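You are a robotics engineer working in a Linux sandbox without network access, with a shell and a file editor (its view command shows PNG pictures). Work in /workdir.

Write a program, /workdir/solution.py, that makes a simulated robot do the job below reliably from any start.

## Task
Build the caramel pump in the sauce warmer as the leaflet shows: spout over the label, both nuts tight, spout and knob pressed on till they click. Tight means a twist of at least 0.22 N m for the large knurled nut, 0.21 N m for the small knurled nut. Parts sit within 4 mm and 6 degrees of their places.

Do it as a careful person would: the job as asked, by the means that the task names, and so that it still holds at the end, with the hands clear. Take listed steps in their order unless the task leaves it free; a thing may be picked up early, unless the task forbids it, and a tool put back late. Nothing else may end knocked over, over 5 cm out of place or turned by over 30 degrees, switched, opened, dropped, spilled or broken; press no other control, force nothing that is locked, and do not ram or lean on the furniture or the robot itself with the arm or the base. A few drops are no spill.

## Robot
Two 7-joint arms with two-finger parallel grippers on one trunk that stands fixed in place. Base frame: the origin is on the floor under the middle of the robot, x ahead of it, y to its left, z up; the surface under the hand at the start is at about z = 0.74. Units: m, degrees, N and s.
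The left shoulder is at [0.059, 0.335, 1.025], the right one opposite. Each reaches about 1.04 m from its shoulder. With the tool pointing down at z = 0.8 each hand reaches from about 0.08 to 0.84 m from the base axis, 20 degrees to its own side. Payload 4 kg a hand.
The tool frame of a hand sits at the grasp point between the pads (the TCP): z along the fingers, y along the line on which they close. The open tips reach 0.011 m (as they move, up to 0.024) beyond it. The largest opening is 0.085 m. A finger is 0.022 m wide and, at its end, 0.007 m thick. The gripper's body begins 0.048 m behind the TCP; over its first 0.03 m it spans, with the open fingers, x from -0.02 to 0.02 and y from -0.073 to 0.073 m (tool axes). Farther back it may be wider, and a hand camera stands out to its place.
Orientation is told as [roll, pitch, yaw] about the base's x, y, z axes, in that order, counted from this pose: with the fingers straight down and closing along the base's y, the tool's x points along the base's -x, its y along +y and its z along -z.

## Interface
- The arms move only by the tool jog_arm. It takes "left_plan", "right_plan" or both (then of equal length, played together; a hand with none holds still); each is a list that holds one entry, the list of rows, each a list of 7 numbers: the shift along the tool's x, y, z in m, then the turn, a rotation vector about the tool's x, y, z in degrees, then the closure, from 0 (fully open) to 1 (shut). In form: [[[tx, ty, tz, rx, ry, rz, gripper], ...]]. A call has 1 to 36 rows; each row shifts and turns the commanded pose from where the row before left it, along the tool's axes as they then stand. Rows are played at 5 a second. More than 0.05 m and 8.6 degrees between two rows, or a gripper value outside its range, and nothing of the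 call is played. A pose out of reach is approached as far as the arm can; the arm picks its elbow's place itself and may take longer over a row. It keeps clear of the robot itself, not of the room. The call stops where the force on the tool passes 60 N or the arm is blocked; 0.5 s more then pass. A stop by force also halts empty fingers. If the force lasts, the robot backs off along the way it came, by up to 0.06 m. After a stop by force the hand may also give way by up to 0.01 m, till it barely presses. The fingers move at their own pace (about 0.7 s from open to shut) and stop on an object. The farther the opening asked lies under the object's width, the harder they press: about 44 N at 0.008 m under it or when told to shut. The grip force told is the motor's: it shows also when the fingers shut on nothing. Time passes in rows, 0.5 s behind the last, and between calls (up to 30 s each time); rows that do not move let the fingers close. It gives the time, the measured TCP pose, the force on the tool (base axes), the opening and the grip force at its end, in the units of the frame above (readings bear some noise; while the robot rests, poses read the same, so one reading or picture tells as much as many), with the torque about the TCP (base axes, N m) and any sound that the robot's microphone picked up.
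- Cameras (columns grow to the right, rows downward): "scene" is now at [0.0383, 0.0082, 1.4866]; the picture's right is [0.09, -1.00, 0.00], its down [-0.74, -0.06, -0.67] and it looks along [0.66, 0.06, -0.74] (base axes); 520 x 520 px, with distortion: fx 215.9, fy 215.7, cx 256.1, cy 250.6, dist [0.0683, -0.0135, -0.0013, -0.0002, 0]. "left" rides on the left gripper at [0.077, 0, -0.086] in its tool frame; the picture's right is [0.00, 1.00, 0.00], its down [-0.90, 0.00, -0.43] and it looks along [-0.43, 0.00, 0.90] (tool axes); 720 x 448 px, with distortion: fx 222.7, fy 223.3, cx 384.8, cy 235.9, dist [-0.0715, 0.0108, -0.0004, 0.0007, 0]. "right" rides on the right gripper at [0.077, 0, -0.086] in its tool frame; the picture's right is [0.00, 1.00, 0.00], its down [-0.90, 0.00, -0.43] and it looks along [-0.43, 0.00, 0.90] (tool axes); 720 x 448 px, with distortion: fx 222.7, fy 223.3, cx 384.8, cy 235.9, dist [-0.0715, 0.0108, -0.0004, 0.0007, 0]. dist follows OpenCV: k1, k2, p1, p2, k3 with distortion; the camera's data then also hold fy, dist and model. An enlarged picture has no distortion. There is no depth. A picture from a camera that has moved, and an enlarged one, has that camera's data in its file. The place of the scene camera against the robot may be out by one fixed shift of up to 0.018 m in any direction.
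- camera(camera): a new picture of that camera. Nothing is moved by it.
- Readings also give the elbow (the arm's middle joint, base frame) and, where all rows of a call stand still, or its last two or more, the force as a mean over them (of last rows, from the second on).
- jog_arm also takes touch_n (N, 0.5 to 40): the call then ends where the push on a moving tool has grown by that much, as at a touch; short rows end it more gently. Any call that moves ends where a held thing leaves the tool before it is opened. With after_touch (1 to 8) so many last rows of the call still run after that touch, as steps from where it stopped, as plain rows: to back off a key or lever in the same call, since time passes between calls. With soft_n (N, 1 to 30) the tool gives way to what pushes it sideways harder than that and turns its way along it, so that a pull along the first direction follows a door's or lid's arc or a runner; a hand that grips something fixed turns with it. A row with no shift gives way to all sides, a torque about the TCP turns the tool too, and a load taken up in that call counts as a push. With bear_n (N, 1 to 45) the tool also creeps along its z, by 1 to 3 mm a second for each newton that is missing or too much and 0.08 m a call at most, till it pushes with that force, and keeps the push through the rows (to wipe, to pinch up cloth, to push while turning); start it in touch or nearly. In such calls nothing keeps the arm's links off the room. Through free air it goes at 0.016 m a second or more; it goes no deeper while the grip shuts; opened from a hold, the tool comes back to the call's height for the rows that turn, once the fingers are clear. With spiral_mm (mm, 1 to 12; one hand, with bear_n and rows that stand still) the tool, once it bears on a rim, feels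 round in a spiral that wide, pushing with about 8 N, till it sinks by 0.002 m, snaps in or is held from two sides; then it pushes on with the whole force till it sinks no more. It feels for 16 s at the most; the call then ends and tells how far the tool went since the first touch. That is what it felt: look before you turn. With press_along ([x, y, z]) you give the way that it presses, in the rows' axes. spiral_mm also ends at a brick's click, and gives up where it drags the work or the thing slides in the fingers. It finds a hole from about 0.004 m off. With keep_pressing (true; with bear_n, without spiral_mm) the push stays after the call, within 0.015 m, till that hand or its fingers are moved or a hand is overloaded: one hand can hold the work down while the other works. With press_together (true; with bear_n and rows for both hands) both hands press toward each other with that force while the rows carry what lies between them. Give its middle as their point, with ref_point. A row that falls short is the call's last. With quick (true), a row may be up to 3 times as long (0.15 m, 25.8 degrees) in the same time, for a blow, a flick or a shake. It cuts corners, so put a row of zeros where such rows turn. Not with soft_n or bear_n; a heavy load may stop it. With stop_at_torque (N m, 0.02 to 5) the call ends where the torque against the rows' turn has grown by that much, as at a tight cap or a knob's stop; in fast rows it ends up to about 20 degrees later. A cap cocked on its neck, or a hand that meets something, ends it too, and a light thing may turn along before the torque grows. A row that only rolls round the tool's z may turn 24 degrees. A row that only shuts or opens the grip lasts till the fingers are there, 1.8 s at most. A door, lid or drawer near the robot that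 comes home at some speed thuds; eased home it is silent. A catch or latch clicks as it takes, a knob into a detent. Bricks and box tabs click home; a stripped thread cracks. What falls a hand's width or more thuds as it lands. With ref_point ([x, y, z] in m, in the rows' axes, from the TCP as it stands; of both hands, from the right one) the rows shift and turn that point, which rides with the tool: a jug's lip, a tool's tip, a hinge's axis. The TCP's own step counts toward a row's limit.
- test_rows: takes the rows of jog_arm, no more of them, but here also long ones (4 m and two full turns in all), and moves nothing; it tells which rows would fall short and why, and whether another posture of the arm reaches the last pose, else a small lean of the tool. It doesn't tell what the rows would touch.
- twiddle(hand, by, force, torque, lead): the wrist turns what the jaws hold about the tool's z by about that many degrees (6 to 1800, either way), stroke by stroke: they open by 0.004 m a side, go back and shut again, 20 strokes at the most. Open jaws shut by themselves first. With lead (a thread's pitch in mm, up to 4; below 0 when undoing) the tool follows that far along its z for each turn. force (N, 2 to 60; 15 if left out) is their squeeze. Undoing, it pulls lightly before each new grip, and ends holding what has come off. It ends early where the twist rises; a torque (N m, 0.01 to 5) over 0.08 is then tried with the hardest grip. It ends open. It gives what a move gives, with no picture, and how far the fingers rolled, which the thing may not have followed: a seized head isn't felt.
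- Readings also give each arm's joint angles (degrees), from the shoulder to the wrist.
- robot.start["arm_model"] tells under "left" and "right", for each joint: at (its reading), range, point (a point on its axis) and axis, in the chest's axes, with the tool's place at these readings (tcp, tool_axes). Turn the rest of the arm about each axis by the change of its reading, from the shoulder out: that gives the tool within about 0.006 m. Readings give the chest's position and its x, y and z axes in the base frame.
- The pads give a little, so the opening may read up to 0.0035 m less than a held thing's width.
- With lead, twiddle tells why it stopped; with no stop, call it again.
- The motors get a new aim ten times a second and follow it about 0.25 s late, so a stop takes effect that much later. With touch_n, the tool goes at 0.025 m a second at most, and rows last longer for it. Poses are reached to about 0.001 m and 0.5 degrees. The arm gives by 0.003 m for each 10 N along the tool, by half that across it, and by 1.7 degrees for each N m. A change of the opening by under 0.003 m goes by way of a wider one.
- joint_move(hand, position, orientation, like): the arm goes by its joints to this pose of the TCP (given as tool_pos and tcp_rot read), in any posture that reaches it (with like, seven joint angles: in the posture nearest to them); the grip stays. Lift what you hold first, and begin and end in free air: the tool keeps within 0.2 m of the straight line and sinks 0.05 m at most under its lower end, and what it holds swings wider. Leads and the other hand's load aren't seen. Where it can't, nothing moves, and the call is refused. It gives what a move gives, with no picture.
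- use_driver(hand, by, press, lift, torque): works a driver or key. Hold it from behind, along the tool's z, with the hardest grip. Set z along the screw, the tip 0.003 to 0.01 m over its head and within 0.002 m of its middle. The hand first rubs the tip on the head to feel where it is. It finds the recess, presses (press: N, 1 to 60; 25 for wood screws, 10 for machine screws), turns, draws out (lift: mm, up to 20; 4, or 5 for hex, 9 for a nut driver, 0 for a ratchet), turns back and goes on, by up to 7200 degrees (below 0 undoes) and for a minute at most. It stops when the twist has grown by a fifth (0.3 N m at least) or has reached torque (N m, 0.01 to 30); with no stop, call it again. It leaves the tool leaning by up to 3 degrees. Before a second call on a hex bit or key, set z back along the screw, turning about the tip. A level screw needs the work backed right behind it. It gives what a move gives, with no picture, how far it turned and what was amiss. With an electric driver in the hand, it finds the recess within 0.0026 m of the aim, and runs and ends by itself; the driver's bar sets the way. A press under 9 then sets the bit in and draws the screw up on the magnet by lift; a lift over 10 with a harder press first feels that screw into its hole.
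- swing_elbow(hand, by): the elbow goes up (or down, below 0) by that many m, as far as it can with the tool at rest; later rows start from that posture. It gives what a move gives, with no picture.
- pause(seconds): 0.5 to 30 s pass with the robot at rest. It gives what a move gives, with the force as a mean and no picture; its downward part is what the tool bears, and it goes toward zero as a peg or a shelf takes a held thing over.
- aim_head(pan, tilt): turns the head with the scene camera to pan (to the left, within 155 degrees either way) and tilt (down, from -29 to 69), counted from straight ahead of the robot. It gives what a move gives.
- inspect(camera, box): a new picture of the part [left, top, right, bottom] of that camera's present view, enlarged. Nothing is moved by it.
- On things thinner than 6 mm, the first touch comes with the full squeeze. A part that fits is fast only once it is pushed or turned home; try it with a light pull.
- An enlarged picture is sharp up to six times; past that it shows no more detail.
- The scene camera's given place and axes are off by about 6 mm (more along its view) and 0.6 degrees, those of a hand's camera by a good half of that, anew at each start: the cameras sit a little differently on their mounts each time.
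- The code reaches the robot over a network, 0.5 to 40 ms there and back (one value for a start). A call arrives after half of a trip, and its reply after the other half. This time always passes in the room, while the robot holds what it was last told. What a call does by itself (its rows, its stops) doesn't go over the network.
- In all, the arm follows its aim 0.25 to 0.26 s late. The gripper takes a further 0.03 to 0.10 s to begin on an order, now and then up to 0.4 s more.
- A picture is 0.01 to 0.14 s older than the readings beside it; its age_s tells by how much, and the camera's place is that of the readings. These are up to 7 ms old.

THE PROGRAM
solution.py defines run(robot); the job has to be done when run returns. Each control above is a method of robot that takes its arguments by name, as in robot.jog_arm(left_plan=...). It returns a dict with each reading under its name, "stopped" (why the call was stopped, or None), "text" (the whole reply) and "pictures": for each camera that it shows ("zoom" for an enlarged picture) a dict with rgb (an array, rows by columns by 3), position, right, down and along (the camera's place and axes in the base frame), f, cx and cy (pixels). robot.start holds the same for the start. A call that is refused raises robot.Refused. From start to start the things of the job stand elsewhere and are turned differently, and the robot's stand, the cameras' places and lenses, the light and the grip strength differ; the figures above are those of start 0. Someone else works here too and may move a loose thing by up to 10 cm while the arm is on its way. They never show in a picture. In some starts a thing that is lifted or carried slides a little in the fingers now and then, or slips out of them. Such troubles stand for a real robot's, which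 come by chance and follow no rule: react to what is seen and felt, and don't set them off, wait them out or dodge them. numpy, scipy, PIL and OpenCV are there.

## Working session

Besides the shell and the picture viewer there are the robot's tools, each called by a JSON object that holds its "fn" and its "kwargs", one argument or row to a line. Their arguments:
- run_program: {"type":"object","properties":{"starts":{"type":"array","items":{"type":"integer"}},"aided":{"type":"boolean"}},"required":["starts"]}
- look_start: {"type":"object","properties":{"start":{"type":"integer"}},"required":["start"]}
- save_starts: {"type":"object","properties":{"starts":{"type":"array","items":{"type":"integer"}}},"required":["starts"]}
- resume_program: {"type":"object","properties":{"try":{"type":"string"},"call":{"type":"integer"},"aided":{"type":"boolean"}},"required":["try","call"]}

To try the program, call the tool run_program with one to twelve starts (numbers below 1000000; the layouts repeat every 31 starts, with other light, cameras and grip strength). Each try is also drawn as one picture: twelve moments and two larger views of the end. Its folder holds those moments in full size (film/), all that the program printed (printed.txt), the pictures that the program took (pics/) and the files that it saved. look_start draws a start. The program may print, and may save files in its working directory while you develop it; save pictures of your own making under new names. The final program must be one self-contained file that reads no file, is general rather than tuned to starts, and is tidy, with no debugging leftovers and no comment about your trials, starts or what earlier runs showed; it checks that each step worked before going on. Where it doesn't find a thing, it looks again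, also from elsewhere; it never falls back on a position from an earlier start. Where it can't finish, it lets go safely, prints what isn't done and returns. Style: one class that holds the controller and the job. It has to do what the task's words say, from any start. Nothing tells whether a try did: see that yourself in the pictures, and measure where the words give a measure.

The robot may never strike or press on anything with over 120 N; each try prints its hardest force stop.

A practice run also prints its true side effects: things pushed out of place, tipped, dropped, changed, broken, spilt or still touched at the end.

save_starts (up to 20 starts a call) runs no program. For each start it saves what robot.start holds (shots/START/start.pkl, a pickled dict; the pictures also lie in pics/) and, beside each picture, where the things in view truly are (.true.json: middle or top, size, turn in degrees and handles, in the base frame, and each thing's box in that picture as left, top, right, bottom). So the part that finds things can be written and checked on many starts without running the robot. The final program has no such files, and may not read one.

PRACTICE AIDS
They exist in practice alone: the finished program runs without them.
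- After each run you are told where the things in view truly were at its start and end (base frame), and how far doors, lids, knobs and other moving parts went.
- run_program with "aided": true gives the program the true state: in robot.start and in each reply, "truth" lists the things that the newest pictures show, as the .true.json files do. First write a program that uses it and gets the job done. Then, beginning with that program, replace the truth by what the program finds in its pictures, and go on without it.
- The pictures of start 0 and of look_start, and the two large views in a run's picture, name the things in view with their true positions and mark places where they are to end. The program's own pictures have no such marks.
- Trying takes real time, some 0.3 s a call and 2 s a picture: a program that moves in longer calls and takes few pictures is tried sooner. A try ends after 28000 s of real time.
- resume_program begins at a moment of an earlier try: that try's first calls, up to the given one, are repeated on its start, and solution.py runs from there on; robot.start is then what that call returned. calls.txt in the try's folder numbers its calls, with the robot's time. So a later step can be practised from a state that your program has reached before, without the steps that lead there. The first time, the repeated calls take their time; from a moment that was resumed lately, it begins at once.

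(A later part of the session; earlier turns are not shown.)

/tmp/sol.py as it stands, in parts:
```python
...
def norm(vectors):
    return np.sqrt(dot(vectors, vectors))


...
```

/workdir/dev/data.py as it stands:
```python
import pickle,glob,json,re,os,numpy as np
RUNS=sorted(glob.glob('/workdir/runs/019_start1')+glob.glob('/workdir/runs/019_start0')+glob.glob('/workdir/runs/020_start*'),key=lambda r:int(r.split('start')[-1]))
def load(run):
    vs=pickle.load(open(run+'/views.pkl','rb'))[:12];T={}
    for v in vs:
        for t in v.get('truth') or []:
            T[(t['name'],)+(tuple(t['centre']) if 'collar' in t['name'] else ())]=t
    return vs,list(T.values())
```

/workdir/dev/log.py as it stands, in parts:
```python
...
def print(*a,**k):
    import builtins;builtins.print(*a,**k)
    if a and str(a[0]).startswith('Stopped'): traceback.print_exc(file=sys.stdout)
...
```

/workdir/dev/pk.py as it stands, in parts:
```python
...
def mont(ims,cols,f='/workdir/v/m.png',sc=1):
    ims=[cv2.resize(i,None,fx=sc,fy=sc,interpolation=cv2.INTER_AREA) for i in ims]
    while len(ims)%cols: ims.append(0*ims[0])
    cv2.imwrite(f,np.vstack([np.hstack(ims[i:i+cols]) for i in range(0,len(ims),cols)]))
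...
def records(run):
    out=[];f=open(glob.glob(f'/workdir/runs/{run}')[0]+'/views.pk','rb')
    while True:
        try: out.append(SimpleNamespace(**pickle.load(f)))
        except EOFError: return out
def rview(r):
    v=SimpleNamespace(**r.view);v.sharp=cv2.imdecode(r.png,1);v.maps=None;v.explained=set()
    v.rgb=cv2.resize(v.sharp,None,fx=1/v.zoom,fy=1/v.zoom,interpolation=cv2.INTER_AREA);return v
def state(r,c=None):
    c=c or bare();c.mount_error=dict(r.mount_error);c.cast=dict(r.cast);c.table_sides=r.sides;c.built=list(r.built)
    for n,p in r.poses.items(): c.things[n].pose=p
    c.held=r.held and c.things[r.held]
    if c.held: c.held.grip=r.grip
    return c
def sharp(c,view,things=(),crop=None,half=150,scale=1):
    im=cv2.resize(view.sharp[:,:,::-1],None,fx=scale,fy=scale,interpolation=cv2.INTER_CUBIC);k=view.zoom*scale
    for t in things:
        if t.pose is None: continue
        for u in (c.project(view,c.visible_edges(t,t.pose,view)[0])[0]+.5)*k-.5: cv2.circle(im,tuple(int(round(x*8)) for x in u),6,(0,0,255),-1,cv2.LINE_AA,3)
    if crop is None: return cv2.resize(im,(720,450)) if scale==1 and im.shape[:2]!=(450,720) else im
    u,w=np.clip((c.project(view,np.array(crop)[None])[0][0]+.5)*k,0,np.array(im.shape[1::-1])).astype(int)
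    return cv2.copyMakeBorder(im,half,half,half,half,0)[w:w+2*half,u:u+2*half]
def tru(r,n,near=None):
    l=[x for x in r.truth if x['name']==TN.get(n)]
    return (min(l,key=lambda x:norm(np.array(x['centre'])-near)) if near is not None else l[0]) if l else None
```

```bash
cd /workdir; cat dev/log.py; cat dev/pk.py; cat dev/x6.py; cat dev/mk.sh
```

```text
# ======================================================================= development wrapper
import sys,pickle,time,traceback,os
np.set_printoptions(suppress=True,precision=1,linewidth=200)
TN={'well':'sauce well','body':'pump body','large ball':'large valve ball','small ball':'small valve ball','spring':'pump spring','plunger':'pump plunger','cover':'pump cover','first collar':'portion collar','second collar':'portion collar','large nut':'large knurled nut','small nut':'small knurled nut','spout':'pump spout','knob':'brown pump knob','drying board':'drying board','leaflet':'leaflet'}
CFG={}
class Done(BaseException): pass
class Dev(PumpBuilder):
    peeked=None;n=0;truth=();nv=0;depth=0
    def say(s,*a): print(f'{s.n} {s.readings["time_s"]:.0f}s',*a)
    def call(s,control,**k):
        s.n+=1
        if s.readings['time_s']>CFG.get('limit',1400): raise Done
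        r=super().call(control,**k)
        if r.get('truth'): s.truth=r['truth']
        if control!='inspect' and (r.get('stopped') or r.get('heard') or any('reach' in x for x in r)):
            s.say('  !',control,{a:b for a,b in k.items() if 'plan' not in a and a!='press_along'},str(r.get('stopped'))[:90],r.get('heard') or '',[x for x in r if 'reach' in x] or '',sys._getframe(2).f_code.co_name)
        s.trace.write(repr((s.n,control,sys._getframe(2).f_code.co_name,{a:b for a,b in k.items() if 'plan' not in a},{a:b for a,b in r.items() if a in('time_s','stopped','heard') or s.active and a.startswith(s.active)}))+'\n')
        return r
    def err(s,t,pose=None):
        pose=t.pose if pose is None else pose
        l=[x for x in s.truth if x['name']==TN.get(t.name)]
        if pose is None or not l: return '-'
        c=place(pose,t.centre[None])[0];x=min(l,key=lambda x:norm(c-x['centre']))
        o=f"err{(c-x['centre'])*1e3} tilt {between(pose[:3,2],Z):.1f}/{x['tilt']}"
        if t.name in('well','body','cover'): o+=f" yaw{(np.degrees(np.arctan2(pose[1,0],pose[0,0]))-x['yaw'])%180-90:.1f}"
        return o
    def snap(s,hand,points,margin=0.03):
        v=super().snap(hand,points,margin);s.nv+=1
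        tag=[];f=sys._getframe(1)
        while f and len(tag)<5: tag.append(f.f_code.co_name);f=f.f_back
        d={k:x for k,x in vars(v).items() if k not in('rgb','maps','sharp')}
        pickle.dump(dict(n=s.n,tag=tag,view=d,png=cv2.imencode('.png',v.sharp)[1],poses={n:t.pose for n,t in s.things.items()},held=s.held and s.held.name,grip=s.held and s.held.grip,
            tool=s.pose(hand),mount_error=dict(s.mount_error),cast=dict(s.cast),truth=s.truth,built=list(s.built),points=points.mean(0),sides=s.table_sides),s.dump);s.dump.flush()
        return v
    def take_stock(s,names,views):
        ok=super().take_stock(names,views)
        if len(names)>2 or not ok: s.say('stock',' '.join(f"{n[0]+n[-3:]}:{100*s.things[n].rating:.0f}" for n in names))
        return ok
    def calibrate(s,views):
        out=super().calibrate(views);w=s.things['warmer'].pose
        s.say('calib',w[:3,3]*1e3,angles(w[:3,:3]),*[f"{e[:3,3]*1e3}{angles(e[:3,:3])*10}" for e in s.mount_error.values()]);return out
    def study(s,t,pose):
        ok=super().study(t,pose)
        s.say('study',t.name,bool(ok),*((f'{ok.rating:.2f} v{len(ok.views)} moved {norm(place(ok.pose-pose,t.centre[None])[0])*1e3:.0f}',s.err(t,ok.pose)) if ok else (pose[:3,3]*1e3,s.err(t,pose))));return ok
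    def plan(s,t,goal=None,rise=0.):
        t0=time.process_time();m=super().plan(t,goal,rise)
        if m is None: s.say('plan',t.name,None);return None
        a,b=t.pose@m.take,m.end@m.leave
        s.say('plan',t.name,m.hand,'final' if m.final else 'relay',m.end[:3,3]*1e3,f'tilt {between(a[:3,2],-Z):.0f}>{between(b[:3,2],-Z):.0f} pad',m.grasp.site.centre*1e3,f'{time.process_time()-t0:.0f}s');return m
    def plan_drag(s,t):
        h,o,p=super().plan_drag(t);tool=p[0];way=(p[-1]-p[0])[:3,3];s.say('drag',t.name,h,tool[:3,3]*1e3,f'tilt {between(tool[:3,2],-Z):.0f}',way*1e3);return h,o,p
    def compare_balls(s):
        a=s.things['large ball'].pose;super().compare_balls();s.say('balls swapped',norm((a-s.things['large ball'].pose)[:3,3])>.01,*[s.err(s.things[b]) for b in BALLS])
    def pick(s,t,m):
        ok=super().pick(t,m);s.say('pick',t.name,ok,f'gap {s.gap(m.hand)*1e3:.1f}','');return ok
    def insert(s,m,step):
        s.m=m;return super().insert(m,step)
    def lower(s,hand,step,pose):
        if CFG.get('peek',1) and s.peeked is not s.held.grip:
            t=s.held;s.peeked=t.grip;s.snap(hand,place(s.pose(hand)@t.grip,t.points));s.say('inhand',s.err(t,s.pose(hand)@t.grip))
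        ok=super().lower(hand,step,pose);s.say('lower',step.part,ok,f'h-seat {(s.held_height(hand)-step.seat)*1e3:.1f}' if s.held else 'lost',s.readings[hand+'_wrist_force']);return ok
    def rate(s,*a):
        s.last_ratings=super().rate(*a);return s.last_ratings
    def find_lodged(s,*a):
        s.four=s.last_ratings;super().find_lodged(*a)
    def set_down(s,m,pose):
        ok=super().set_down(m,pose);s.say('set_down',ok);return ok
    def review(s,step,h,put=True):
        s.last_ratings=0*Z;s.four=None;ok=super().review(step,h,put);t=s.things[step.part]
        if s.four is not None: s.last_ratings=np.r_[s.four,s.last_ratings]
        s.say('review' if put else 'REVIEW-FELL',t.name,ok,'LODGED' if t.lodged else '',(s.last_ratings[:6]*100).round(),s.err(t),*[f'|{n} {s.err(s.things[n])}' for n in('body','plunger') if n in s.built]);return ok
    def travel(s,hand,goal):
        ok=super().travel(hand,goal)
        if not ok: s.say('  travel failed',sys._getframe(1).f_code.co_name,hand,goal[:3,3]*1e3,s.joints(hand,goal)[0].round(),s.readings[hand+'_joint angles'])
        return ok
    def survey(s):
        if 'resume' not in CFG: return super().survey()
        d=pickle.load(open(CFG['resume'],'rb'))
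        for n,x in d.pop('things').items(): vars(s.things[n]).update(x)
        vars(s).update(d);s.skip=list(s.built)
    skip=()
    def install(s,step):
        if step.part in s.skip: return
        d={k:v for k,v in vars(s).items() if k in('aim','opening','lens','mount_error','cast','table_sides','built','active','n')}
        d['things']={n:{k:getattr(t,k) for k in('pose','last_seen','leads','enough','may_lie')} for n,t in s.things.items()}
        pickle.dump(d,open(f'state_{s.n}.pkl','wb'));s.say('=====',step.part,f'cpu {time.process_time()-s.t0:.0f}')
        if step.part==CFG.get('until'): raise Done
        if step.part=='small ball' and CFG.get('peek',1):
            for st in STEPS[2:4]:
                p=place(s.seat(st),s.things[st.part].points);p[:,2]=TABLE+.08;s.look_either(p,.175,margin=.06)
        super().install(step)
    def tighten(s,step):
        if step.part in s.skip: return True
        ok=super().tighten(step);s.say('tighten',ok);return ok
def print(*a,**k):
    import builtins;builtins.print(*a,**k)
    if a and str(a[0]).startswith('Stopped'): traceback.print_exc(file=sys.stdout)
def run(robot):
    out=sys.stdout;sys.stdout=open('log.txt','w',buffering=1)
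    c=globals()["Dev"](robot);c.dump=open('views.pk','wb');c.trace=open('trace.txt','w',buffering=1);c.t0=time.process_time()
    try: c.build()
    except Done: pass
    except Exception: traceback.print_exc(file=sys.stdout)
    import resource;c.say('end',f'cpu {time.process_time()-c.t0:.0f}',c.nv,'pics',resource.getrusage(0).ru_maxrss//1024,'MB');sys.stdout=out
    print(open('log.txt').read()[-200:])
import sys,time,numpy as np,cv2
sys.path.insert(0,'/workdir/dev')
from data import *
src=''.join(open(f).read() for f in sorted(glob.glob(__import__('os').environ.get('SRC','/workdir/src')+'/*.py')))
open('/tmp/sol.py','w').write(src);exec(compile(src,'/tmp/sol.py','exec'),globals())
np.set_printoptions(suppress=True,precision=2,linewidth=200)
def bare():
    c=PumpBuilder.__new__(PumpBuilder);c.mount_error={h:np.eye(4) for h in HANDS};c.cast={};c.held=None
    c.things={t.name:t for t in catalogue()};return c
def mkview(c,v):
    T=v['tool'];h=v['hand']
    if isinstance(T,dict): T=frame(*T[h])
    c.pose=lambda h:T;c.gap=lambda h:v.get('gap',v.get('opening'))
    return c.view(h,v,v.get("distance",0.43))
def survey_views(c,run):
    vs,T=load(run);views=[mkview(c,v) for v in vs]
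    for h in HANDS: c.balance(h,[v for v in views if v.hand==h])
    c.find_table(views)
    if os.path.exists(run+'/mount.pkl'): c.mount_error=pickle.load(open(run+'/mount.pkl','rb'))
    return views,T
def draw(c,view,things=None,scale=1):
    im=cv2.resize(view.rgb[:,:,::-1],None,fx=scale,fy=scale,interpolation=cv2.INTER_CUBIC)
    for t in things or c.things.values():
        if t.pose is None: continue
        P,_=c.visible_edges(t,t.pose,view)
        for u in (c.project(view,P)[0]+.5)*scale-.5: cv2.circle(im,tuple(int(round(x*8)) for x in u),6,(0,0,255),-1,cv2.LINE_AA,3)
    return im
def mont(ims,cols,f='/workdir/v/m.png',sc=1):
    ims=[cv2.resize(i,None,fx=sc,fy=sc,interpolation=cv2.INTER_AREA) for i in ims]
    while len(ims)%cols: ims.append(0*ims[0])
    cv2.imwrite(f,np.vstack([np.hstack(ims[i:i+cols]) for i in range(0,len(ims),cols)]))
TN={'well':'sauce well','body':'pump body','large ball':'large valve ball','small ball':'small valve ball','spring':'pump spring','plunger':'pump plunger','cover':'pump cover','first collar':'portion collar','second collar':'portion collar','large nut':'large knurled nut','small nut':'small knurled nut','spout':'pump spout','knob':'brown pump knob','drying board':'drying board','leaflet':'leaflet'}
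def centre(t,pose): return place(pose,((t.points.min(0)+t.points.max(0))/2)[None])[0]
def err(t,pose,T):
    l=[x for x in T if x['name']==TN.get(t.name)]
    if not l: return None
    return min((centre(t,pose)-x['centre'] for x in l),key=norm)*1e3

def rows_for(c,t,view,reach):
    cam=c.camera(view);P,sh=outline(t,place(np.linalg.inv(t.pose),cam[None,:3,3]));L=P[0];P=place(t.pose,L);Tn=t.edges[:,3:6]@t.pose[:3,:3].T
    sh=sh[0]&c.unhidden(t,view,P)&(norm(np.cross(Tn,unit(P-cam[:3,3])))>.25);idx=np.flatnonzero(sh)
    if len(idx)<4: return None
    P,Tn=P[sh],Tn[sh];px=c.project(view,P)[0];n=unit(c.project(view,P+1e-4*Tn)[0]-px)[:,::-1]*[1,-1]
    rays=(P-cam[:3,3])@cam[:3,:3];d=rays[:,2];w=max(2.5,reach*view.focal/d.mean());off,st=c.edge_offsets(view,px,n,w)
    pull=np.c_[n*view.focal,-dot(n,px-view.centre)]/d[:,None]
    return SimpleNamespace(idx=idx,L=L[sh],P=P,off=off,w=st/(1+(2.5*off/w)**2),pull=pull,rays=rays,push=pull@cam[:3,:3].T,sc=view.focal/d.mean())

def records(run):
    out=[];f=open(glob.glob(f'/workdir/runs/{run}')[0]+'/views.pk','rb')
    while True:
        try: out.append(SimpleNamespace(**pickle.load(f)))
        except EOFError: return out
def rview(r):
    v=SimpleNamespace(**r.view);v.sharp=cv2.imdecode(r.png,1);v.maps=None;v.explained=set()
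    v.rgb=cv2.resize(v.sharp,None,fx=1/v.zoom,fy=1/v.zoom,interpolation=cv2.INTER_AREA);return v
def state(r,c=None):
    c=c or bare();c.mount_error=dict(r.mount_error);c.cast=dict(r.cast);c.table_sides=r.sides;c.built=list(r.built)
    for n,p in r.poses.items(): c.things[n].pose=p
    c.held=r.held and c.things[r.held]
    if c.held: c.held.grip=r.grip
    return c
def sharp(c,view,things=(),crop=None,half=150,scale=1):
    im=cv2.resize(view.sharp[:,:,::-1],None,fx=scale,fy=scale,interpolation=cv2.INTER_CUBIC);k=view.zoom*scale
    for t in things:
        if t.pose is None: continue
        for u in (c.project(view,c.visible_edges(t,t.pose,view)[0])[0]+.5)*k-.5: cv2.circle(im,tuple(int(round(x*8)) for x in u),6,(0,0,255),-1,cv2.LINE_AA,3)
    if crop is None: return cv2.resize(im,(720,450)) if scale==1 and im.shape[:2]!=(450,720) else im
    u,w=np.clip((c.project(view,np.array(crop)[None])[0][0]+.5)*k,0,np.array(im.shape[1::-1])).astype(int)
    return cv2.copyMakeBorder(im,half,half,half,half,0)[w:w+2*half,u:u+2*half]
def tru(r,n,near=None):
    l=[x for x in r.truth if x['name']==TN.get(n)]
    return (min(l,key=lambda x:norm(np.array(x['centre'])-near)) if near is not None else l[0]) if l else None

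# forced drops right over the seat, to practise the recovery
class Dev(Dev):
    over=None
    def lower(s,hand,step,pose):
        if s.over is None: s.over={};s.rng6=np.random.default_rng(int(s.readings['left_tool_pos'][0]*1e5+s.robot.start['right_tool_pos'][1]*-1e6))
        t=s.held
        if t.name not in s.over:
            s.over[t.name]=1
            if s.rng6.random()<CFG['over'].get(t.name,0):
                g=s.rng6;c=place(s.aim[hand]@t.grip,t.centre[None])[0];d=g.normal(0,1,3)*[1,1,0]*g.choice([.001,.003,.008])
                keep=s.opening[hand];s.follow(hand,[frame(c+d+.004*Z,turn(g.normal(0,3,3)))@frame(-c)@s.aim[hand]],.008)
                s.held=None;s.set_fingers(hand,min(.085,s.gap(hand)+.006));s.follow(hand,[shifted(s.aim[hand],.03*Z)],.01)
                s.set_fingers(hand,keep);s.held=t;s.say('FORCED DROP',t.name,d*1e3,f'gap {s.gap(hand)*1e3:.0f}')
                s.check_hold(hand)
                s.say('still held');return False
        return super().lower(hand,step,pose)
#!/bin/bash
# usage: mk.sh "CFG=dict(...)" [extra.py]
cd /workdir; cat src/*.py dev/log.py $2 > solution.py; echo "$1" >> solution.py; python3 -c "import ast;ast.parse(open('solution.py').read())"
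```

```bash
cd /workdir; sed -n 42,115p src/30_seeing.py; cat src/10_models.py
```

```text
    def brightness(self, view, points):
        """The grey values at a table of points."""
        grey = cv2.GaussianBlur(np.float32(view.sharp).mean(2), (0, 0), 1)
        pixels = np.float32((self.project(view, points)[0] + 0.5) * view.zoom - 0.5)
        return cv2.remap(grey, pixels, None, cv2.INTER_LINEAR)

    @staticmethod
    def shades(rgb):
        """A picture in the three logarithms by which colours are told."""
        logs = np.log(cv2.GaussianBlur(rgb.astype(np.float32), (0, 0), 0.8) + 6)
        return logs @ np.float32([[1, 0, 1 / 3], [-1, -1, 1 / 3], [0, 1, 1 / 3]])

    def balance(self, hand, views):
        """Learn a camera's colour cast from the table, which fills most of these views."""
        shades = np.vstack([self.shades(view.rgb[::6, ::6]).reshape(-1, 3) for view in views])
        blue = shades[:, 1] - shades[:, 0]
        table = np.median(shades[blue > np.median(blue)], 0)
        self.cast[hand] = np.float32(table - COLOURS['table'][0])

    def find_table(self, views):
        """Learn the table's outline from how far its colour reaches."""
        spots = grid(*(np.arange(low, high, 0.01) for low, high in WORK_AREA.T))
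        spots, blue = np.c_[spots, np.full(len(spots), TABLE)], np.zeros(len(spots), bool)
        for view in views:
            pixels, inside = self.project(view, spots)
            wide = cv2.erode(self.maps(view)[0], np.ones((25, 25)))
            blue[inside] |= wide[tuple(pixels[inside, ::-1].astype(int).T)] > 150
        self.table_sides = ConvexHull(spots[blue, :2]).equations

    def inside_table(self, spots):
        """How far these spots are from the nearest edge of the table."""
        return 0.01 - (spots[:, :2] @ self.table_sides[:, :2].T + self.table_sides[:, 2]).max(1)

    def maps(self, view):
        """For each pixel, 0 to 200: how well it fits each colour and each direction of an edge."""
        if view.maps is None:
            shades = self.shades(view.rgb) - self.cast[view.hand]
            fits = [np.maximum(likeness(shades, *usual),
                               likeness(shades, *BLEACHED[name]) if name in BLEACHED else 0)
                    for name, usual in COLOURS.items()]
            grey = cv2.GaussianBlur(np.float32(view.rgb).mean(2), (0, 0), 0.8)
            shades[..., 2] = 0.7 * (shades[..., 2] - np.log(290 - grey))
            span = 2 * int(0.003 * view.scale) + 1
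            disc = cv2.getStructuringElement(cv2.MORPH_ELLIPSE, (span, span))
            glint = cv2.morphologyEx(np.ascontiguousarray(shades[..., 2]), cv2.MORPH_TOPHAT, disc)
            other = 1 - fits[0]
            fits += [other, cv2.dilate(np.clip(glint / 0.3 - 0.3, 0, 1) * other, disc)]
            dx, dy = (cv2.Sobel(shades, -1, *order, scale=1 / 8) for order in ((1, 0), (0, 1)))
            tensor = dot(dy, dy) - dot(dx, dx), -2 * dot(dx, dy), dot(dx, dx) + dot(dy, dy)
            even, odd, power = (cv2.GaussianBlur(layer, (0, 0), 1.3) for layer in tensor)
            doubles = np.arange(DIRECTIONS, dtype=np.float32) * 2 * np.pi / DIRECTIONS
            fits += [0.5 + (even * np.cos(double) + odd * np.sin(double)) / (2 * power + 0.002)
                     for double in doubles]
            view.maps = (200 * np.clip(fits, 0, 1)).astype(np.uint8)
        return view.maps

    def others(self, thing):
        return [other for other in self.things.values()
                if other is not thing and other.pose is not None]

    def obstacles(self, thing):
        return [solid for other in self.others(thing) for solid in moved(other.solids, other.pose)]

    def cover(self, view, hulls):
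        """The part of a view that these convex things take up."""
        covered = np.zeros(view.rgb.shape[:2], np.uint8)
        for hull in hulls:
            pixels = np.clip(self.project(view, hull)[0], -9999, 9999)
            cv2.fillConvexPoly(covered, cv2.convexHull(pixels.astype(np.int32)), 1)
        return covered

    def explain(self, view, wanted):
        """Make what is known to be in a view count as background, and wipe out its edges."""


# ------------------------------------------------------------------------------------- models
# An edge is a row of points, each with its direction and, for the flank of a round thing, the
# radius by which the outline stands off.

def line(start, end, radius=0):
    start, end = np.array(start, float), np.array(end, float)
    count = int(np.clip(norm(end - start) / 2.5, 2, 20))
    points = start + (np.arange(count)[:, None] + 0.5) / count * (end - start)
    return np.c_[points * MM, np.tile([*unit(end - start), radius * MM], (count, 1))]


def flanks(start, end, radius):
    return np.vstack([line(start, end, radius), line(end, start, radius)])


def ring(radius, z, x=0, y=0):
    around = spread(0, 2 * np.pi, max(0.16, 2 / radius))[1:]
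    out = np.c_[np.cos(around), np.sin(around), 0 * around]
    return np.c_[(radius * out + [x, y, z]) * MM, np.cross(Z, out), 0 * around]


def drum(radius, low, high, x=0):
    return np.vstack([ring(radius, low, x), ring(radius, high, x),
                      flanks((x, 0, low), (x, 0, high), radius)])


def border(a, b, z, corner=2):
    """The four sides of a level rectangle, without its corners."""
    short, long = b - corner, a - corner
    return np.vstack([line((s * a, -s * short, z), (s * a, s * short, z)) for s in (1, -1)]
                     + [line((s * long, s * b, z), (-s * long, s * b, z)) for s in (1, -1)])


def globe(radius, z):
    edge = ring(radius, z)
    edge[:, :2], edge[:, 6] = 0, radius * MM
    return edge


def site(centre, width, depths, closing=Y, offsets=(0,), cost=0, hold='firm'):
    """A place for the pads, in mm: how far the fingertips may pass it (best first), the line
    along which they close, and how far off their middle it may lie.  Only a firm hold puts a part
    in; a makeshift one, or a light pinch with the very tips, serves to get it out of a corner."""
    return SimpleNamespace(centre=np.array(centre) * MM, width=width * MM, depths=depths,
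                           closing=closing, offsets=offsets, cost=cost, hold=hold,
                           opening=(width + (4 if hold == 'pinch' else 8)) * MM)


def model(name, solids, edges, anchor, rests=((0, 0, 0),), symmetry=1, two_ended=False, sites=(),
          mouth=()):
    """A thing: its solids and edges, a point with a telling colour (and another when it lies), the
    turns in which it can rest, how many turns about z leave it the same, where to take it, and
    lines on the rim and in the opening of its hollow end."""
    points = np.vstack([surface(solid, max(0.005, solid.half.max() / 10)) for solid in solids])
    size, centre = np.ptp(points, axis=0).max(), (points.min(0) + points.max(0)) / 2
    chance = np.random.default_rng(0)
    inner = [place(solid.pose, solid.half * chance.uniform(-0.55, 0.55, (90 // len(solids), 3)))
             for solid in solids]
    outer = points[chance.integers(len(points), size=120)]
    outer = outer + unit(chance.normal(size=outer.shape)) * (0.004 + size / 25)
    rests = [frame([*-(rotation @ anchor[0])[:2] * MM, -(points @ rotation[2]).min()], rotation)
             for rotation in turn(rests)]
    turns = frame(rotation=turn(np.arange(symmetry)[:, None] * 360 / symmetry * Z))
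    if two_ended:
        turns = np.vstack([turns, turns @ frame(2 * centre, turn(180 * Y))])
    return SimpleNamespace(
        name=name, solids=solids, edges=np.vstack(edges), points=points, size=size, centre=centre,
        hulls=[surface(solid, 1) for solid in solids], probes=np.vstack([*inner, outer]),
        anchor=np.array(anchor[0]) * MM, anchor_colours=anchor[1:], rests=rests, symmetry=symmetry,
        turns=turns, sites=sites, mouth=[edge[None, :, :3] for edge in mouth],
        sketches=None, choices=None, pose=None, last_seen=None, leads=[], missed_at=np.zeros(3),
        misses=0, tries=0, dropped=False, laid=False, lodged=False, may_lie=name in SLENDER,
        enough=LIKELY if name in SLENDER + BALLS else SURE)


ROUND = 24
ANY_WAY_UP = ((0, 0, 0), (0, 90, 0), (0, 180, 0))
ASIDE = (0, -5, 5)


def endwise(height):
    """A makeshift site for taking a short round part by its two ends."""
    return site((0, 0, height / 2), height, (3,), Z, cost=4, hold='makeshift')


def nut(name, radius, bore, thread):
    return model(name, [post(radius, 0, 18, 'steel'), post(bore, 17, 18.1), post(thread, -0.1, 1)],
                 [ring(radius - 1, 18), ring(bore, 18), ring(radius - 1, 0), ring(thread, 0),
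                  flanks((0, 0, 1), (0, 0, 17), radius)],
                 ((0, 0, 9), 'steel'), ANY_WAY_UP, ROUND,
                 sites=[site((0, 0, 9), 2 * radius - 1, (7, 5, 3, 1), offsets=ASIDE), endwise(18)],
                 mouth=(ring(radius - 2.2, 0), ring(thread - 1.1, 0)))


def ball(name, radius):
    return model(name, [sphere(radius, 'shiny')], [globe(0.95 * radius, radius)],
                 ((0, 0, radius), 'shiny'), symmetry=ROUND,
                 sites=[site((0, 0, radius), 2 * radius, (radius - 2, 3.5, 2.5), offsets=ASIDE)]
                 + [site((0, 0, radius), 2 * radius, depths, turn(slope * X) @ Y, ASIDE, 3, 'pinch')
                    for slope, depths in ((0, (2.5,)), (10, (2.5,)), (19, (1.5,)))])


def collar(name):
    return model(name, [post(12, 0, 12, 'yellow'), post(6.75, -0.1, 12.1)],
                 [drum(12, 0, 12), ring(6.75, 0), ring(6.75, 12)],
                 ((0, 0, 6), 'yellow'), ANY_WAY_UP[:2], ROUND, True,
                 [site((0, 0, 6), 24, (4, 2.5, 1), offsets=ASIDE), endwise(12)])


def leaflet():
    lean = frame((-0.0955, 0, 0), turn(28 * Y))
    sheet = [box((0, 3), (-210, 210), (z, z + 30), 'other') for z in range(0, 300, 30)]
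    rim = np.vstack([line((0, -210, z), (0, 210, z)) for z in (0, 300)]
                    + [line((0, y, 0), (0, y, 300)) for y in (-210, 210)])
    return model('leaflet', moved(sheet, lean)
                 + [box((-96, 96), (-210, 210), (0, 3), 'other'),
                    box((40, 80), (-150, 150), (3, 230))],
                 [np.c_[place(lean, rim[:, :3]), rim[:, 3:6] @ lean[:3, :3].T, rim[:, 6]],
                  border(96, 210, 2.4)], ((0, 0, 0), 'other'))


def catalogue():
    """All things on the table, the ones that are easiest to tell first."""
    cups = ((-110, 7.5, 4.9, 22), (-60, 6, 3.3, 22), (-5, 8, 8, 26), (50, 16.5, 13, 19),
            (110, 10, 6.9, 26))
    bends = ((0, 0, 23), (0, 0, 56.2), (-73.4, 0, 56.2), (-84.4, 0, 37.7))
    return [
        leaflet(),
        model('warmer',
              tub((100, 65), (66.5, 29.5), 12, 80, 'steel')
              + [box((-11, 11), (s * 65, s * 87), (0, 8), 'steel') for s in (-1, 1)]
              + [rod((0, y, 8), (0, y, 10.5), 4.5) for y in (-77, 77)],
              [border(99.4, 62.9, 80, 12), border(68, 31, 80, 6),
               *(ring(4.3, 10.5, 0, y) for y in (-77, 77))],
              ((83, 0, 80), 'steel')),
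        model('drying board',
              [box((-135, 135), (-35, 35), (0, 8), 'white')]
              + [post(radius, 8, top, x=x) for x, radius, _, top in cups],
              [border(135.5, 35.5, 6.5)]
              + [ring(r, top, x) for x, *radii, top in cups for r in set(radii)],
              ((-32, 0, 8), 'white')),
        model('well', tub((65, 28), (62.8, 25.8), 4, 94, 'cream'),
              [border(65, 28, 94, 6), border(62.8, 25.8, 94, 6), border(65, 28, 0, 6)]
              + [line((x, y, 4), (x, y, 90)) for x in (-64, 64) for y in (-27, 27)],
              ((0, 0, 47), 'cream'), ((0, 0, 0), (90, 0, 0), (0, 90, 0), (180, 0, 0)), 2,
              sites=[site((0, 0, 84), 56, (12, 8, 3)), site((0, 0, 12), 56, (8,), cost=1),
                     *(site((45, 0, z), 56, (10,), cost=3) for z in (15, 47, 80)),
                     site((63.9, 0, 86), 2.2, (10, 5), X, cost=6)],
              mouth=(border(63.9, 26.9, 94, 8), border(45, 12, 94))),
        model('cover',
              [box((-65, 65), (-28, 28), (0, 10), 'black'), post(17.4, -0.1, 10.1, x=28),
               post(11.5, -0.1, 10.1, x=-36)],
              [border(65, 28, 10), border(65, 28, 0), ring(17.4, 10, 28), ring(11.5, 10, -36)],
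              ((-7, 0, 5), 'black'),
              sites=[site((x, 0, 5), 56, (3.5, 2, 0), cost=cost)
                     for x, cost in ((-8, 0), (-14, 1), (4, 1))]),
        model('body',
              [box((-61, 61), (-24, 24), (0, 10), 'steel'),
               post(15.5, 10, 113, 'mirror', 28), post(20, 87, 91, x=28), post(17, 91, 110, x=28),
               post(9.7, 10, 113, 'mirror', -36), post(14.5, 87, 91, x=-36),
               post(11, 91, 110, x=-36)],
              [border(61, 24, 10, 7), border(61, 24, 0, 7),
               ring(15.5, 113, 28), ring(13.7, 113, 28), ring(9.7, 113, -36), ring(8.3, 113, -36),
               flanks((28, 0, 12), (28, 0, 86), 15.5), flanks((-36, 0, 12), (-36, 0, 86), 9.7)],
              ((-6, 0, 5), 'steel'), ((0, 0, 0), (93, 0, 0), (-93, 0, 0)),
              sites=[site((28, 0, 104), 33.5, (8, 5, 2), X),
                     site((28, 0, 55), 31, (10, 5), X, cost=2)]),
        model('knob', [post(19, 2, 19.5, 'brown'), post(16.8, 0, 24, 'brown'), post(5, -0.1, 1)],
              [ring(17.3, 22), ring(19, 2), ring(17, 0), ring(5, 0),
               flanks((0, 0, 2), (0, 0, 19), 19)],
              ((0, 0, 12), 'brown'), ANY_WAY_UP, ROUND,
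              sites=[site((0, 0, 12), 37.5, (9, 6, 3), offsets=ASIDE), endwise(24)],
              mouth=(ring(9, 0), ring(2.5, 0))),
        collar('first collar'),
        collar('second collar'),
        model('spout',
              [post(7, 0, 20, 'steel'), post(7.3, 4.5, 7.5, 'red'), post(10.5, 20, 23)]
              + [rod(a, b, 6.4, 'steel') for a, b in zip(bends, bends[1:])],
              [ring(7.6, 4), ring(7.6, 7.3), ring(10.8, 19.8), ring(10.8, 23.2), ring(4.5, 0),
               flanks((0, 0, 8), (0, 0, 19), 7.5), flanks((0, 0, 25), (0, 0, 46), 6.4),
               flanks((-11, 0, 56.2), (-66, 0, 56.2), 6.4), flanks((-77, 0, 50.1), bends[3], 6.4)],
              ((0, 0, 6), 'red'), ((97, 0, 0), (-97, 0, 0)),
              sites=[site((x, 0, 56.2), 12.8, (5, 4, 3), turn(slope * X) @ Z, ASIDE, cost)
                     for x, cost in ((-26, 0), (-38, 2), (-52, 5)) for slope in (-7, 0, 7)]
              + [site(centre, width, (4, 2), turn(slant * Y) @ turn(slope * Z) @ X, ASIDE, 5,
                      'makeshift')
                 for centre, width, slant in (((0, 0, 7), 14.6, 0), ((-82, 0, 41.7), 12.8, 30.7))
                 for slope in (-10, 0, 10)]),
        model('plunger',
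              [post(12.5, 0, 12, 'white'), post(12.7, 4, 8, 'red'), post(5, 12, 76, 'mirror'),
               post(3.8, 76, 88, 'mirror')],
              [drum(12.5, 0, 12), ring(12.6, 4), ring(12.6, 8), ring(3.8, 88),
               flanks((0, 0, 14), (0, 0, 75), 5), flanks((0, 0, 77), (0, 0, 87), 3.8)],
              ((0, 0, 6), 'steel', 'red'), ((0, 0, 0), (0, 96.5, 0)), ROUND,
              sites=[site((0, 0, 66), 10, (12, 6, 3.5, 2), offsets=ASIDE),
                     site((0, 0, 46), 10, (6, 4, 2), offsets=ASIDE, cost=1),
                     site((0, 0, 6), 25, (4, 1), offsets=ASIDE, cost=2),
                     site((9, 0, 6), 12, (1.5,), Z, ASIDE, 4, 'makeshift')]),
        nut('large nut', 22, 6.25, 17),
        nut('small nut', 15.5, 8.15, 11),
        model('spring', [post(12, 0, 55, 'shiny'), post(8, -0.1, 55.1)],
              [drum(11.7, 0.5, 54.5), ring(9.7, 0.5), ring(9.7, 54.5)],
              ((0, 0, 27.5), 'shiny'), ANY_WAY_UP[:2], ROUND, True,
              [site((0, 0, 44), 24, (9, 5, 2), offsets=ASIDE),
               site((0, 0, 27.5), 55, (8, 4), Z, cost=4)]),
        ball('large ball', 9),
        ball('small ball', 6.5),
    ]


# --------------------------------------------------------------------------- steps and grasps

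def fitting(part, base, offset, entry, release, seat, pressed=False):
    return SimpleNamespace(part=part, base=base, offset=offset * MM, entry=TABLE + entry * MM,
                           release=TABLE + release * MM, seat=TABLE + seat * MM, pressed=pressed)


# The leaflet: each part, what it goes on and how far along that, and the heights of its foot
# over the table where it enters, where it is let go and where it ends.
STEPS = [fitting('well', 'warmer', 0, 80, 12, 12),
         fitting('body', 'well', 0, 106, 16, 16),
         fitting('small ball', 'body', -36, 129, 129, 25),
         fitting('large ball', 'body', 28, 129, 129, 26),
         fitting('spring', 'body', 28, 129, 101, 46),
         fitting('plunger', 'body', 28, 129, 101, 101),
         fitting('cover', 'body', 0, 129, 120, 107),
         fitting('small nut', 'body', -36, 129, 124, 124),
         fitting('large nut', 'body', 28, 129, 124, 124),
         fitting('spout', 'small nut', 0, 135, 115, 115, pressed=True),
         fitting('first collar', 'plunger', 0, 189, 172, 135),
         fitting('second collar', 'plunger', 0, 189, 172, 147),
         fitting('knob', 'plunger', 0, 189, 178, 178, pressed=True)]
NUDGES = 1.1 * MM * np.array([(0, 0, 0), (1, 1, 0), (-1, -1, 0), (1, -1, 0), (-1, 1, 0)])
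OVER_THE_ROD = ('cover', 'large nut')
# Parts that end deep in a tube: how far from the axis they glint, the tube's bore, and the least
# brightness of the glint against the tube's wall.
GLINTS = {'small ball': (1.5, 8.3, 0.35), 'large ball': (1.5, 13.7, 0.45),
          'spring': (10.6, 13.7, 1.15)}
# A nut's height once it is down, the twist asked for (N m, well over the least) and its pitch (mm).
NUT_TIGHT, NUT_TORQUE, NUT_PITCH = TABLE + 117 * MM, 0.3, 2.4
TILTS = np.r_[-165:-60:15, -60:60:10, 60:181:15]


def grasps(thing):
    """All tool poses in a thing's frame that take it by a site without touching it elsewhere,
    with the site, the cost and the length of the straight approach of each."""
    found = []
    for spot in thing.sites:
        ahead = unit(np.cross(spot.closing, X if abs(spot.closing[0]) < 0.5 else Y))
        sides = (1,) if thing.symmetry == ROUND else (1, -1)
        side, tilt, rank, offset = grid(sides, TILTS, range(len(spot.depths)), spot.offsets).T
        closing = side[:, None] * spot.closing
        along = turn(tilt[:, None] * spot.closing) @ ahead
        axes = np.stack([np.cross(closing, along), closing, along], -1)
        short = fingertip(spot.width) - np.array(spot.depths)[rank] * MM
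        aside = axes[..., 0] * offset[:, None] * MM
        poses = frame(spot.centre - along * short[:, None] + aside, axes)
        points = place(np.linalg.inv(poses), thing.points)
        hand = finger_solids(spot.opening) + HAND_SOLIDS
        clear = distance_to(hand, points).min(1) > 0.3 * (spot.opening - spot.width)
        clear &= distance_to(finger_solids(spot.width + 2 * MM), points).min(1) > 0
        nearest = np.where(norm(points[..., :2]) < 0.035, points[..., 2], 1).min(1)
        approach = np.clip(fingertip(spot.width) - nearest + 0.012, 0.03, 0.07)
        cost = spot.cost + 0.5 * rank + 0.1 * np.abs(offset)
        found += [SimpleNamespace(pose=poses[i], site=spot, cost=cost[i], approach=approach[i])
                  for i in np.flatnonzero(clear)]
    return found


# -------------------------------------------------------------------------------------- looks

# Colours as logarithms of red over green, blue over green and brightness, once the table is
# brought to its usual blue: the middle and the spread of each, and the same in a glare.
COLOURS = {'table': ((-0.26, 0.28, 0), (0.19, 0.19, 9)),
           'steel': ((0, 0, 0), (0.17, 0.17, 9)),
           'white': ((0, 0, 0.7), (0.14, 0.14, 0.55)),
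           'black': ((0, 0, -0.7), (0.18, 0.18, 0.7)),
           'cream': ((0.08, -0.22, 0), (0.12, 0.15, 9)),
           'yellow': ((0.15, -1.0, 0), (0.25, 0.6, 9)),
           'brown': ((0.43, -0.3, 0), (0.25, 0.33, 9)),
           'red': ((0.8, -0.35, 0), (0.5, 0.5, 9)),
           'mirror': ((-0.08, 0.08, 0), (0.25, 0.25, 9))}
BLEACHED = {'yellow': ((0.03, -0.42, 0.5), (0.17, 0.32, 0.35)),
            'cream': ((0, -0.05, 0.6), (0.12, 0.15, 0.35))}
CHANNELS = [*COLOURS, 'other', 'shiny']
EDGE, DIRECTIONS = len(CHANNELS), 8
SIGHT_LINES = unit(np.array([p for p in grid(*[range(-3, 4)] * 3) if np.abs(p).max() == 3], float))


def likeness(shades, middle, width):
    """How well these shades fit a colour, from 0 to 1."""
    return 1 / (1 + norm((shades - np.float32(middle)) / np.float32(width)) ** 6)


def outline(thing, eyes):
    """A thing's edge points as seen from each eye in its own frame, and which of them show."""
    centres, tangents, radii = np.split(thing.edges, [3, 6], axis=1)
    points = centres + radii * unit(np.cross(tangents, eyes[:, None] - centres))
    return points, first_hit(thing.solids, eyes[:, None], points, 0.7 * MM)[1] > 1


def templates(thing, eyes):
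    """What each eye in a thing's frame should see: points, the direction of the edge at each
    (if it is one), and the channel that should answer there, with the hidden ones (-1) last."""
    points, shown = outline(thing, eyes)
    tangents = np.broadcast_to(thing.edges[:, 3:6], points.shape)
    shown &= norm(np.cross(tangents, unit(points - eyes[:, None]))) > 0.25
    probes = np.broadcast_to(thing.probes, (len(eyes), *thing.probes.shape))
    colours = np.array([CHANNELS.index(s.colour) if s.colour else -1 for s in thing.solids] + [0])
    met = colours[first_hit(thing.solids, eyes[:, None], probes)[0]]
    met[(first_hit(thing.solids, eyes[:, None], probes, -2 * MM)[0] >= 0) & (met == 0)] = -1
    channels = np.hstack([np.where(shown, EDGE, -1), met])
    order = np.argsort((channels < 0) + np.arange(channels.shape[1]) * 0.618 % 1)
    rows = np.arange(len(eyes))[:, None]
    return (np.float32(np.hstack([points, probes]))[rows, order],
            np.float32(np.hstack([tangents, 0 * probes]))[rows, order], channels[rows, order])
```

```bash
cd /workdir; cat > dev/rs.py <<'E'
import re,glob,collections,numpy as np
T=collections.defaultdict(list);G=collections.defaultdict(list)
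for f in sorted(glob.glob('runs/0*/log.txt')):
    if int(f[5:8])<27: continue
    for l in open(f):
        m=re.match(r'\d+ \d+s study (.*) True ([\d.]+) v(\d) moved \d+ err\[(.*?)\] tilt ([\d.]+)/(\d+)',l)
        if not m: continue
        n=m[1].replace('first ','').replace('second ','');e=np.linalg.norm([float(x) for x in m[4].split()]);t=float(m[6])
        lying=n not in('large ball','small ball') and 20<t<160
        if e<4: T[n,lying].append(float(m[2]))
        elif e>20: G[n].append(float(m[2]))
for k in sorted(T): a=np.array(T[k]);print(k,len(a),np.percentile(a,[0,3,10,50,90]).round(2))
for k in sorted(G): a=np.array(G[k]);print('ghost',k,len(a),np.percentile(a,[10,50,90,100]).round(2))
E
python3 dev/rs.py; for s in 259 261 265; do echo; grep -n "FORCED" -A400 runs/034_start$s/log.txt | head -0; done; ls runs/034_start265; ls runs/034_start265/film
```

```text
('body', False) 129 [0.74 0.77 0.8  0.89 0.92]
('body', True) 31 [0.28 0.67 0.76 0.79 0.82]
('collar', False) 133 [0.19 0.76 0.89 0.94 0.94]
('collar', True) 5 [0.68 0.7  0.73 0.82 0.85]
('cover', False) 79 [0.68 0.83 0.84 0.86 0.87]
('knob', False) 98 [0.53 0.59 0.77 0.88 0.9 ]
('knob', True) 48 [0.46 0.47 0.49 0.57 0.77]
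('large ball', False) 178 [0.43 0.49 0.57 0.69 0.74]
('large nut', False) 120 [0.61 0.82 0.87 0.9  0.92]
('large nut', True) 15 [0.57 0.57 0.6  0.69 0.73]
('plunger', False) 64 [0.67 0.7  0.77 0.91 0.93]
('plunger', True) 24 [0.54 0.55 0.56 0.64 0.69]
('small ball', False) 158 [0.51 0.55 0.57 0.7  0.79]
('small nut', False) 109 [0.59 0.68 0.74 0.8  0.84]
('small nut', True) 42 [0.59 0.59 0.61 0.64 0.71]
('spout', True) 172 [0.47 0.49 0.51 0.58 0.63]
('spring', False) 81 [0.48 0.62 0.66 0.9  0.92]
('spring', True) 41 [0.39 0.4  0.42 0.46 0.52]
('well', False) 110 [0.6  0.67 0.75 0.9  0.95]
('well', True) 15 [0.8  0.83 0.87 0.91 0.95]
ghost body 30 [0.26 0.3  0.33 0.4 ]
ghost cover 1 [0.3 0.3 0.3 0.3]
ghost large ball 21 [0.32 0.35 0.45 0.51]
ghost large nut 11 [0.28 0.34 0.39 0.47]
ghost plunger 15 [0.36 0.39 0.44 0.45]
ghost small ball 4 [0.22 0.37 0.5  0.5 ]
ghost small nut 22 [0.21 0.38 0.6  0.62]
ghost well 13 [0.19 0.27 0.33 0.43]



calls.txt
film
film.png
log.txt
pics
printed.txt
solution.py
state_110.pkl
state_142.pkl
state_166.pkl
state_189.pkl
state_53.pkl
state_80.pkl
trace.txt
views.pk
00_0s.png
01_19s.png
02_45s.png
03_82s.png
04_116s.png
05_179s.png
06_232s.png
07_277s.png
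08_346s.png
09_413s.png
10_522s.png
11_592s.png
```

```bash
cd /workdir; cat > dev/w1.py <<'E'
from pk import *
cases=[('034_start258','body',100),('034_start259','well',73),('034_start260','body',153),('034_start261','plunger',214),('034_start264','large nut',306),('034_start266','small nut',271),('034_start267','cover',244)]
ims=[]
for run,name,n in cases:
    R=[r for r in records(run) if n-8<=r.n<=n and 'review' in r.tag]
    for r in R[-2:]:
        c=state(r);v=rview(r);ims.append(sharp(c,v))
    x=tru(R[-1],name);print(run,name,[r.n for r in R],x and (x['centre'],x['tilt'],x['yaw']),R[-1].poses['warmer'][:3,3])
mont(ims,4,sc=.55)
E
cd dev; python3 w1.py
```

```text
034_start258 body [98, 100] ([0.667, -0.185, 0.826], 139, 83.0) [ 0.66 -0.11  0.74]
034_start259 well [71, 73] ([0.664, -0.083, 0.847], 79, 90.0) [ 0.66 -0.06  0.74]
034_start260 body [151, 153] ([0.61, 0.068, 0.866], 56, -96.0) [0.61 0.04 0.74]
034_start261 plunger [212, 214] ([0.676, 0.141, 0.853], 135, -113.0) [0.61 0.14 0.74]
034_start264 large nut [304, 306] ([0.611, -0.071, 0.873], 157, 110.0) [ 0.61 -0.06  0.74]
034_start266 small nut [269, 271] ([0.654, -0.029, 0.872], 90, 49.0) [ 0.66 -0.01  0.74]
034_start267 cover [242, 244] ([0.661, -0.065, 0.866], 35, -92.0) [ 0.66 -0.06  0.74]
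```

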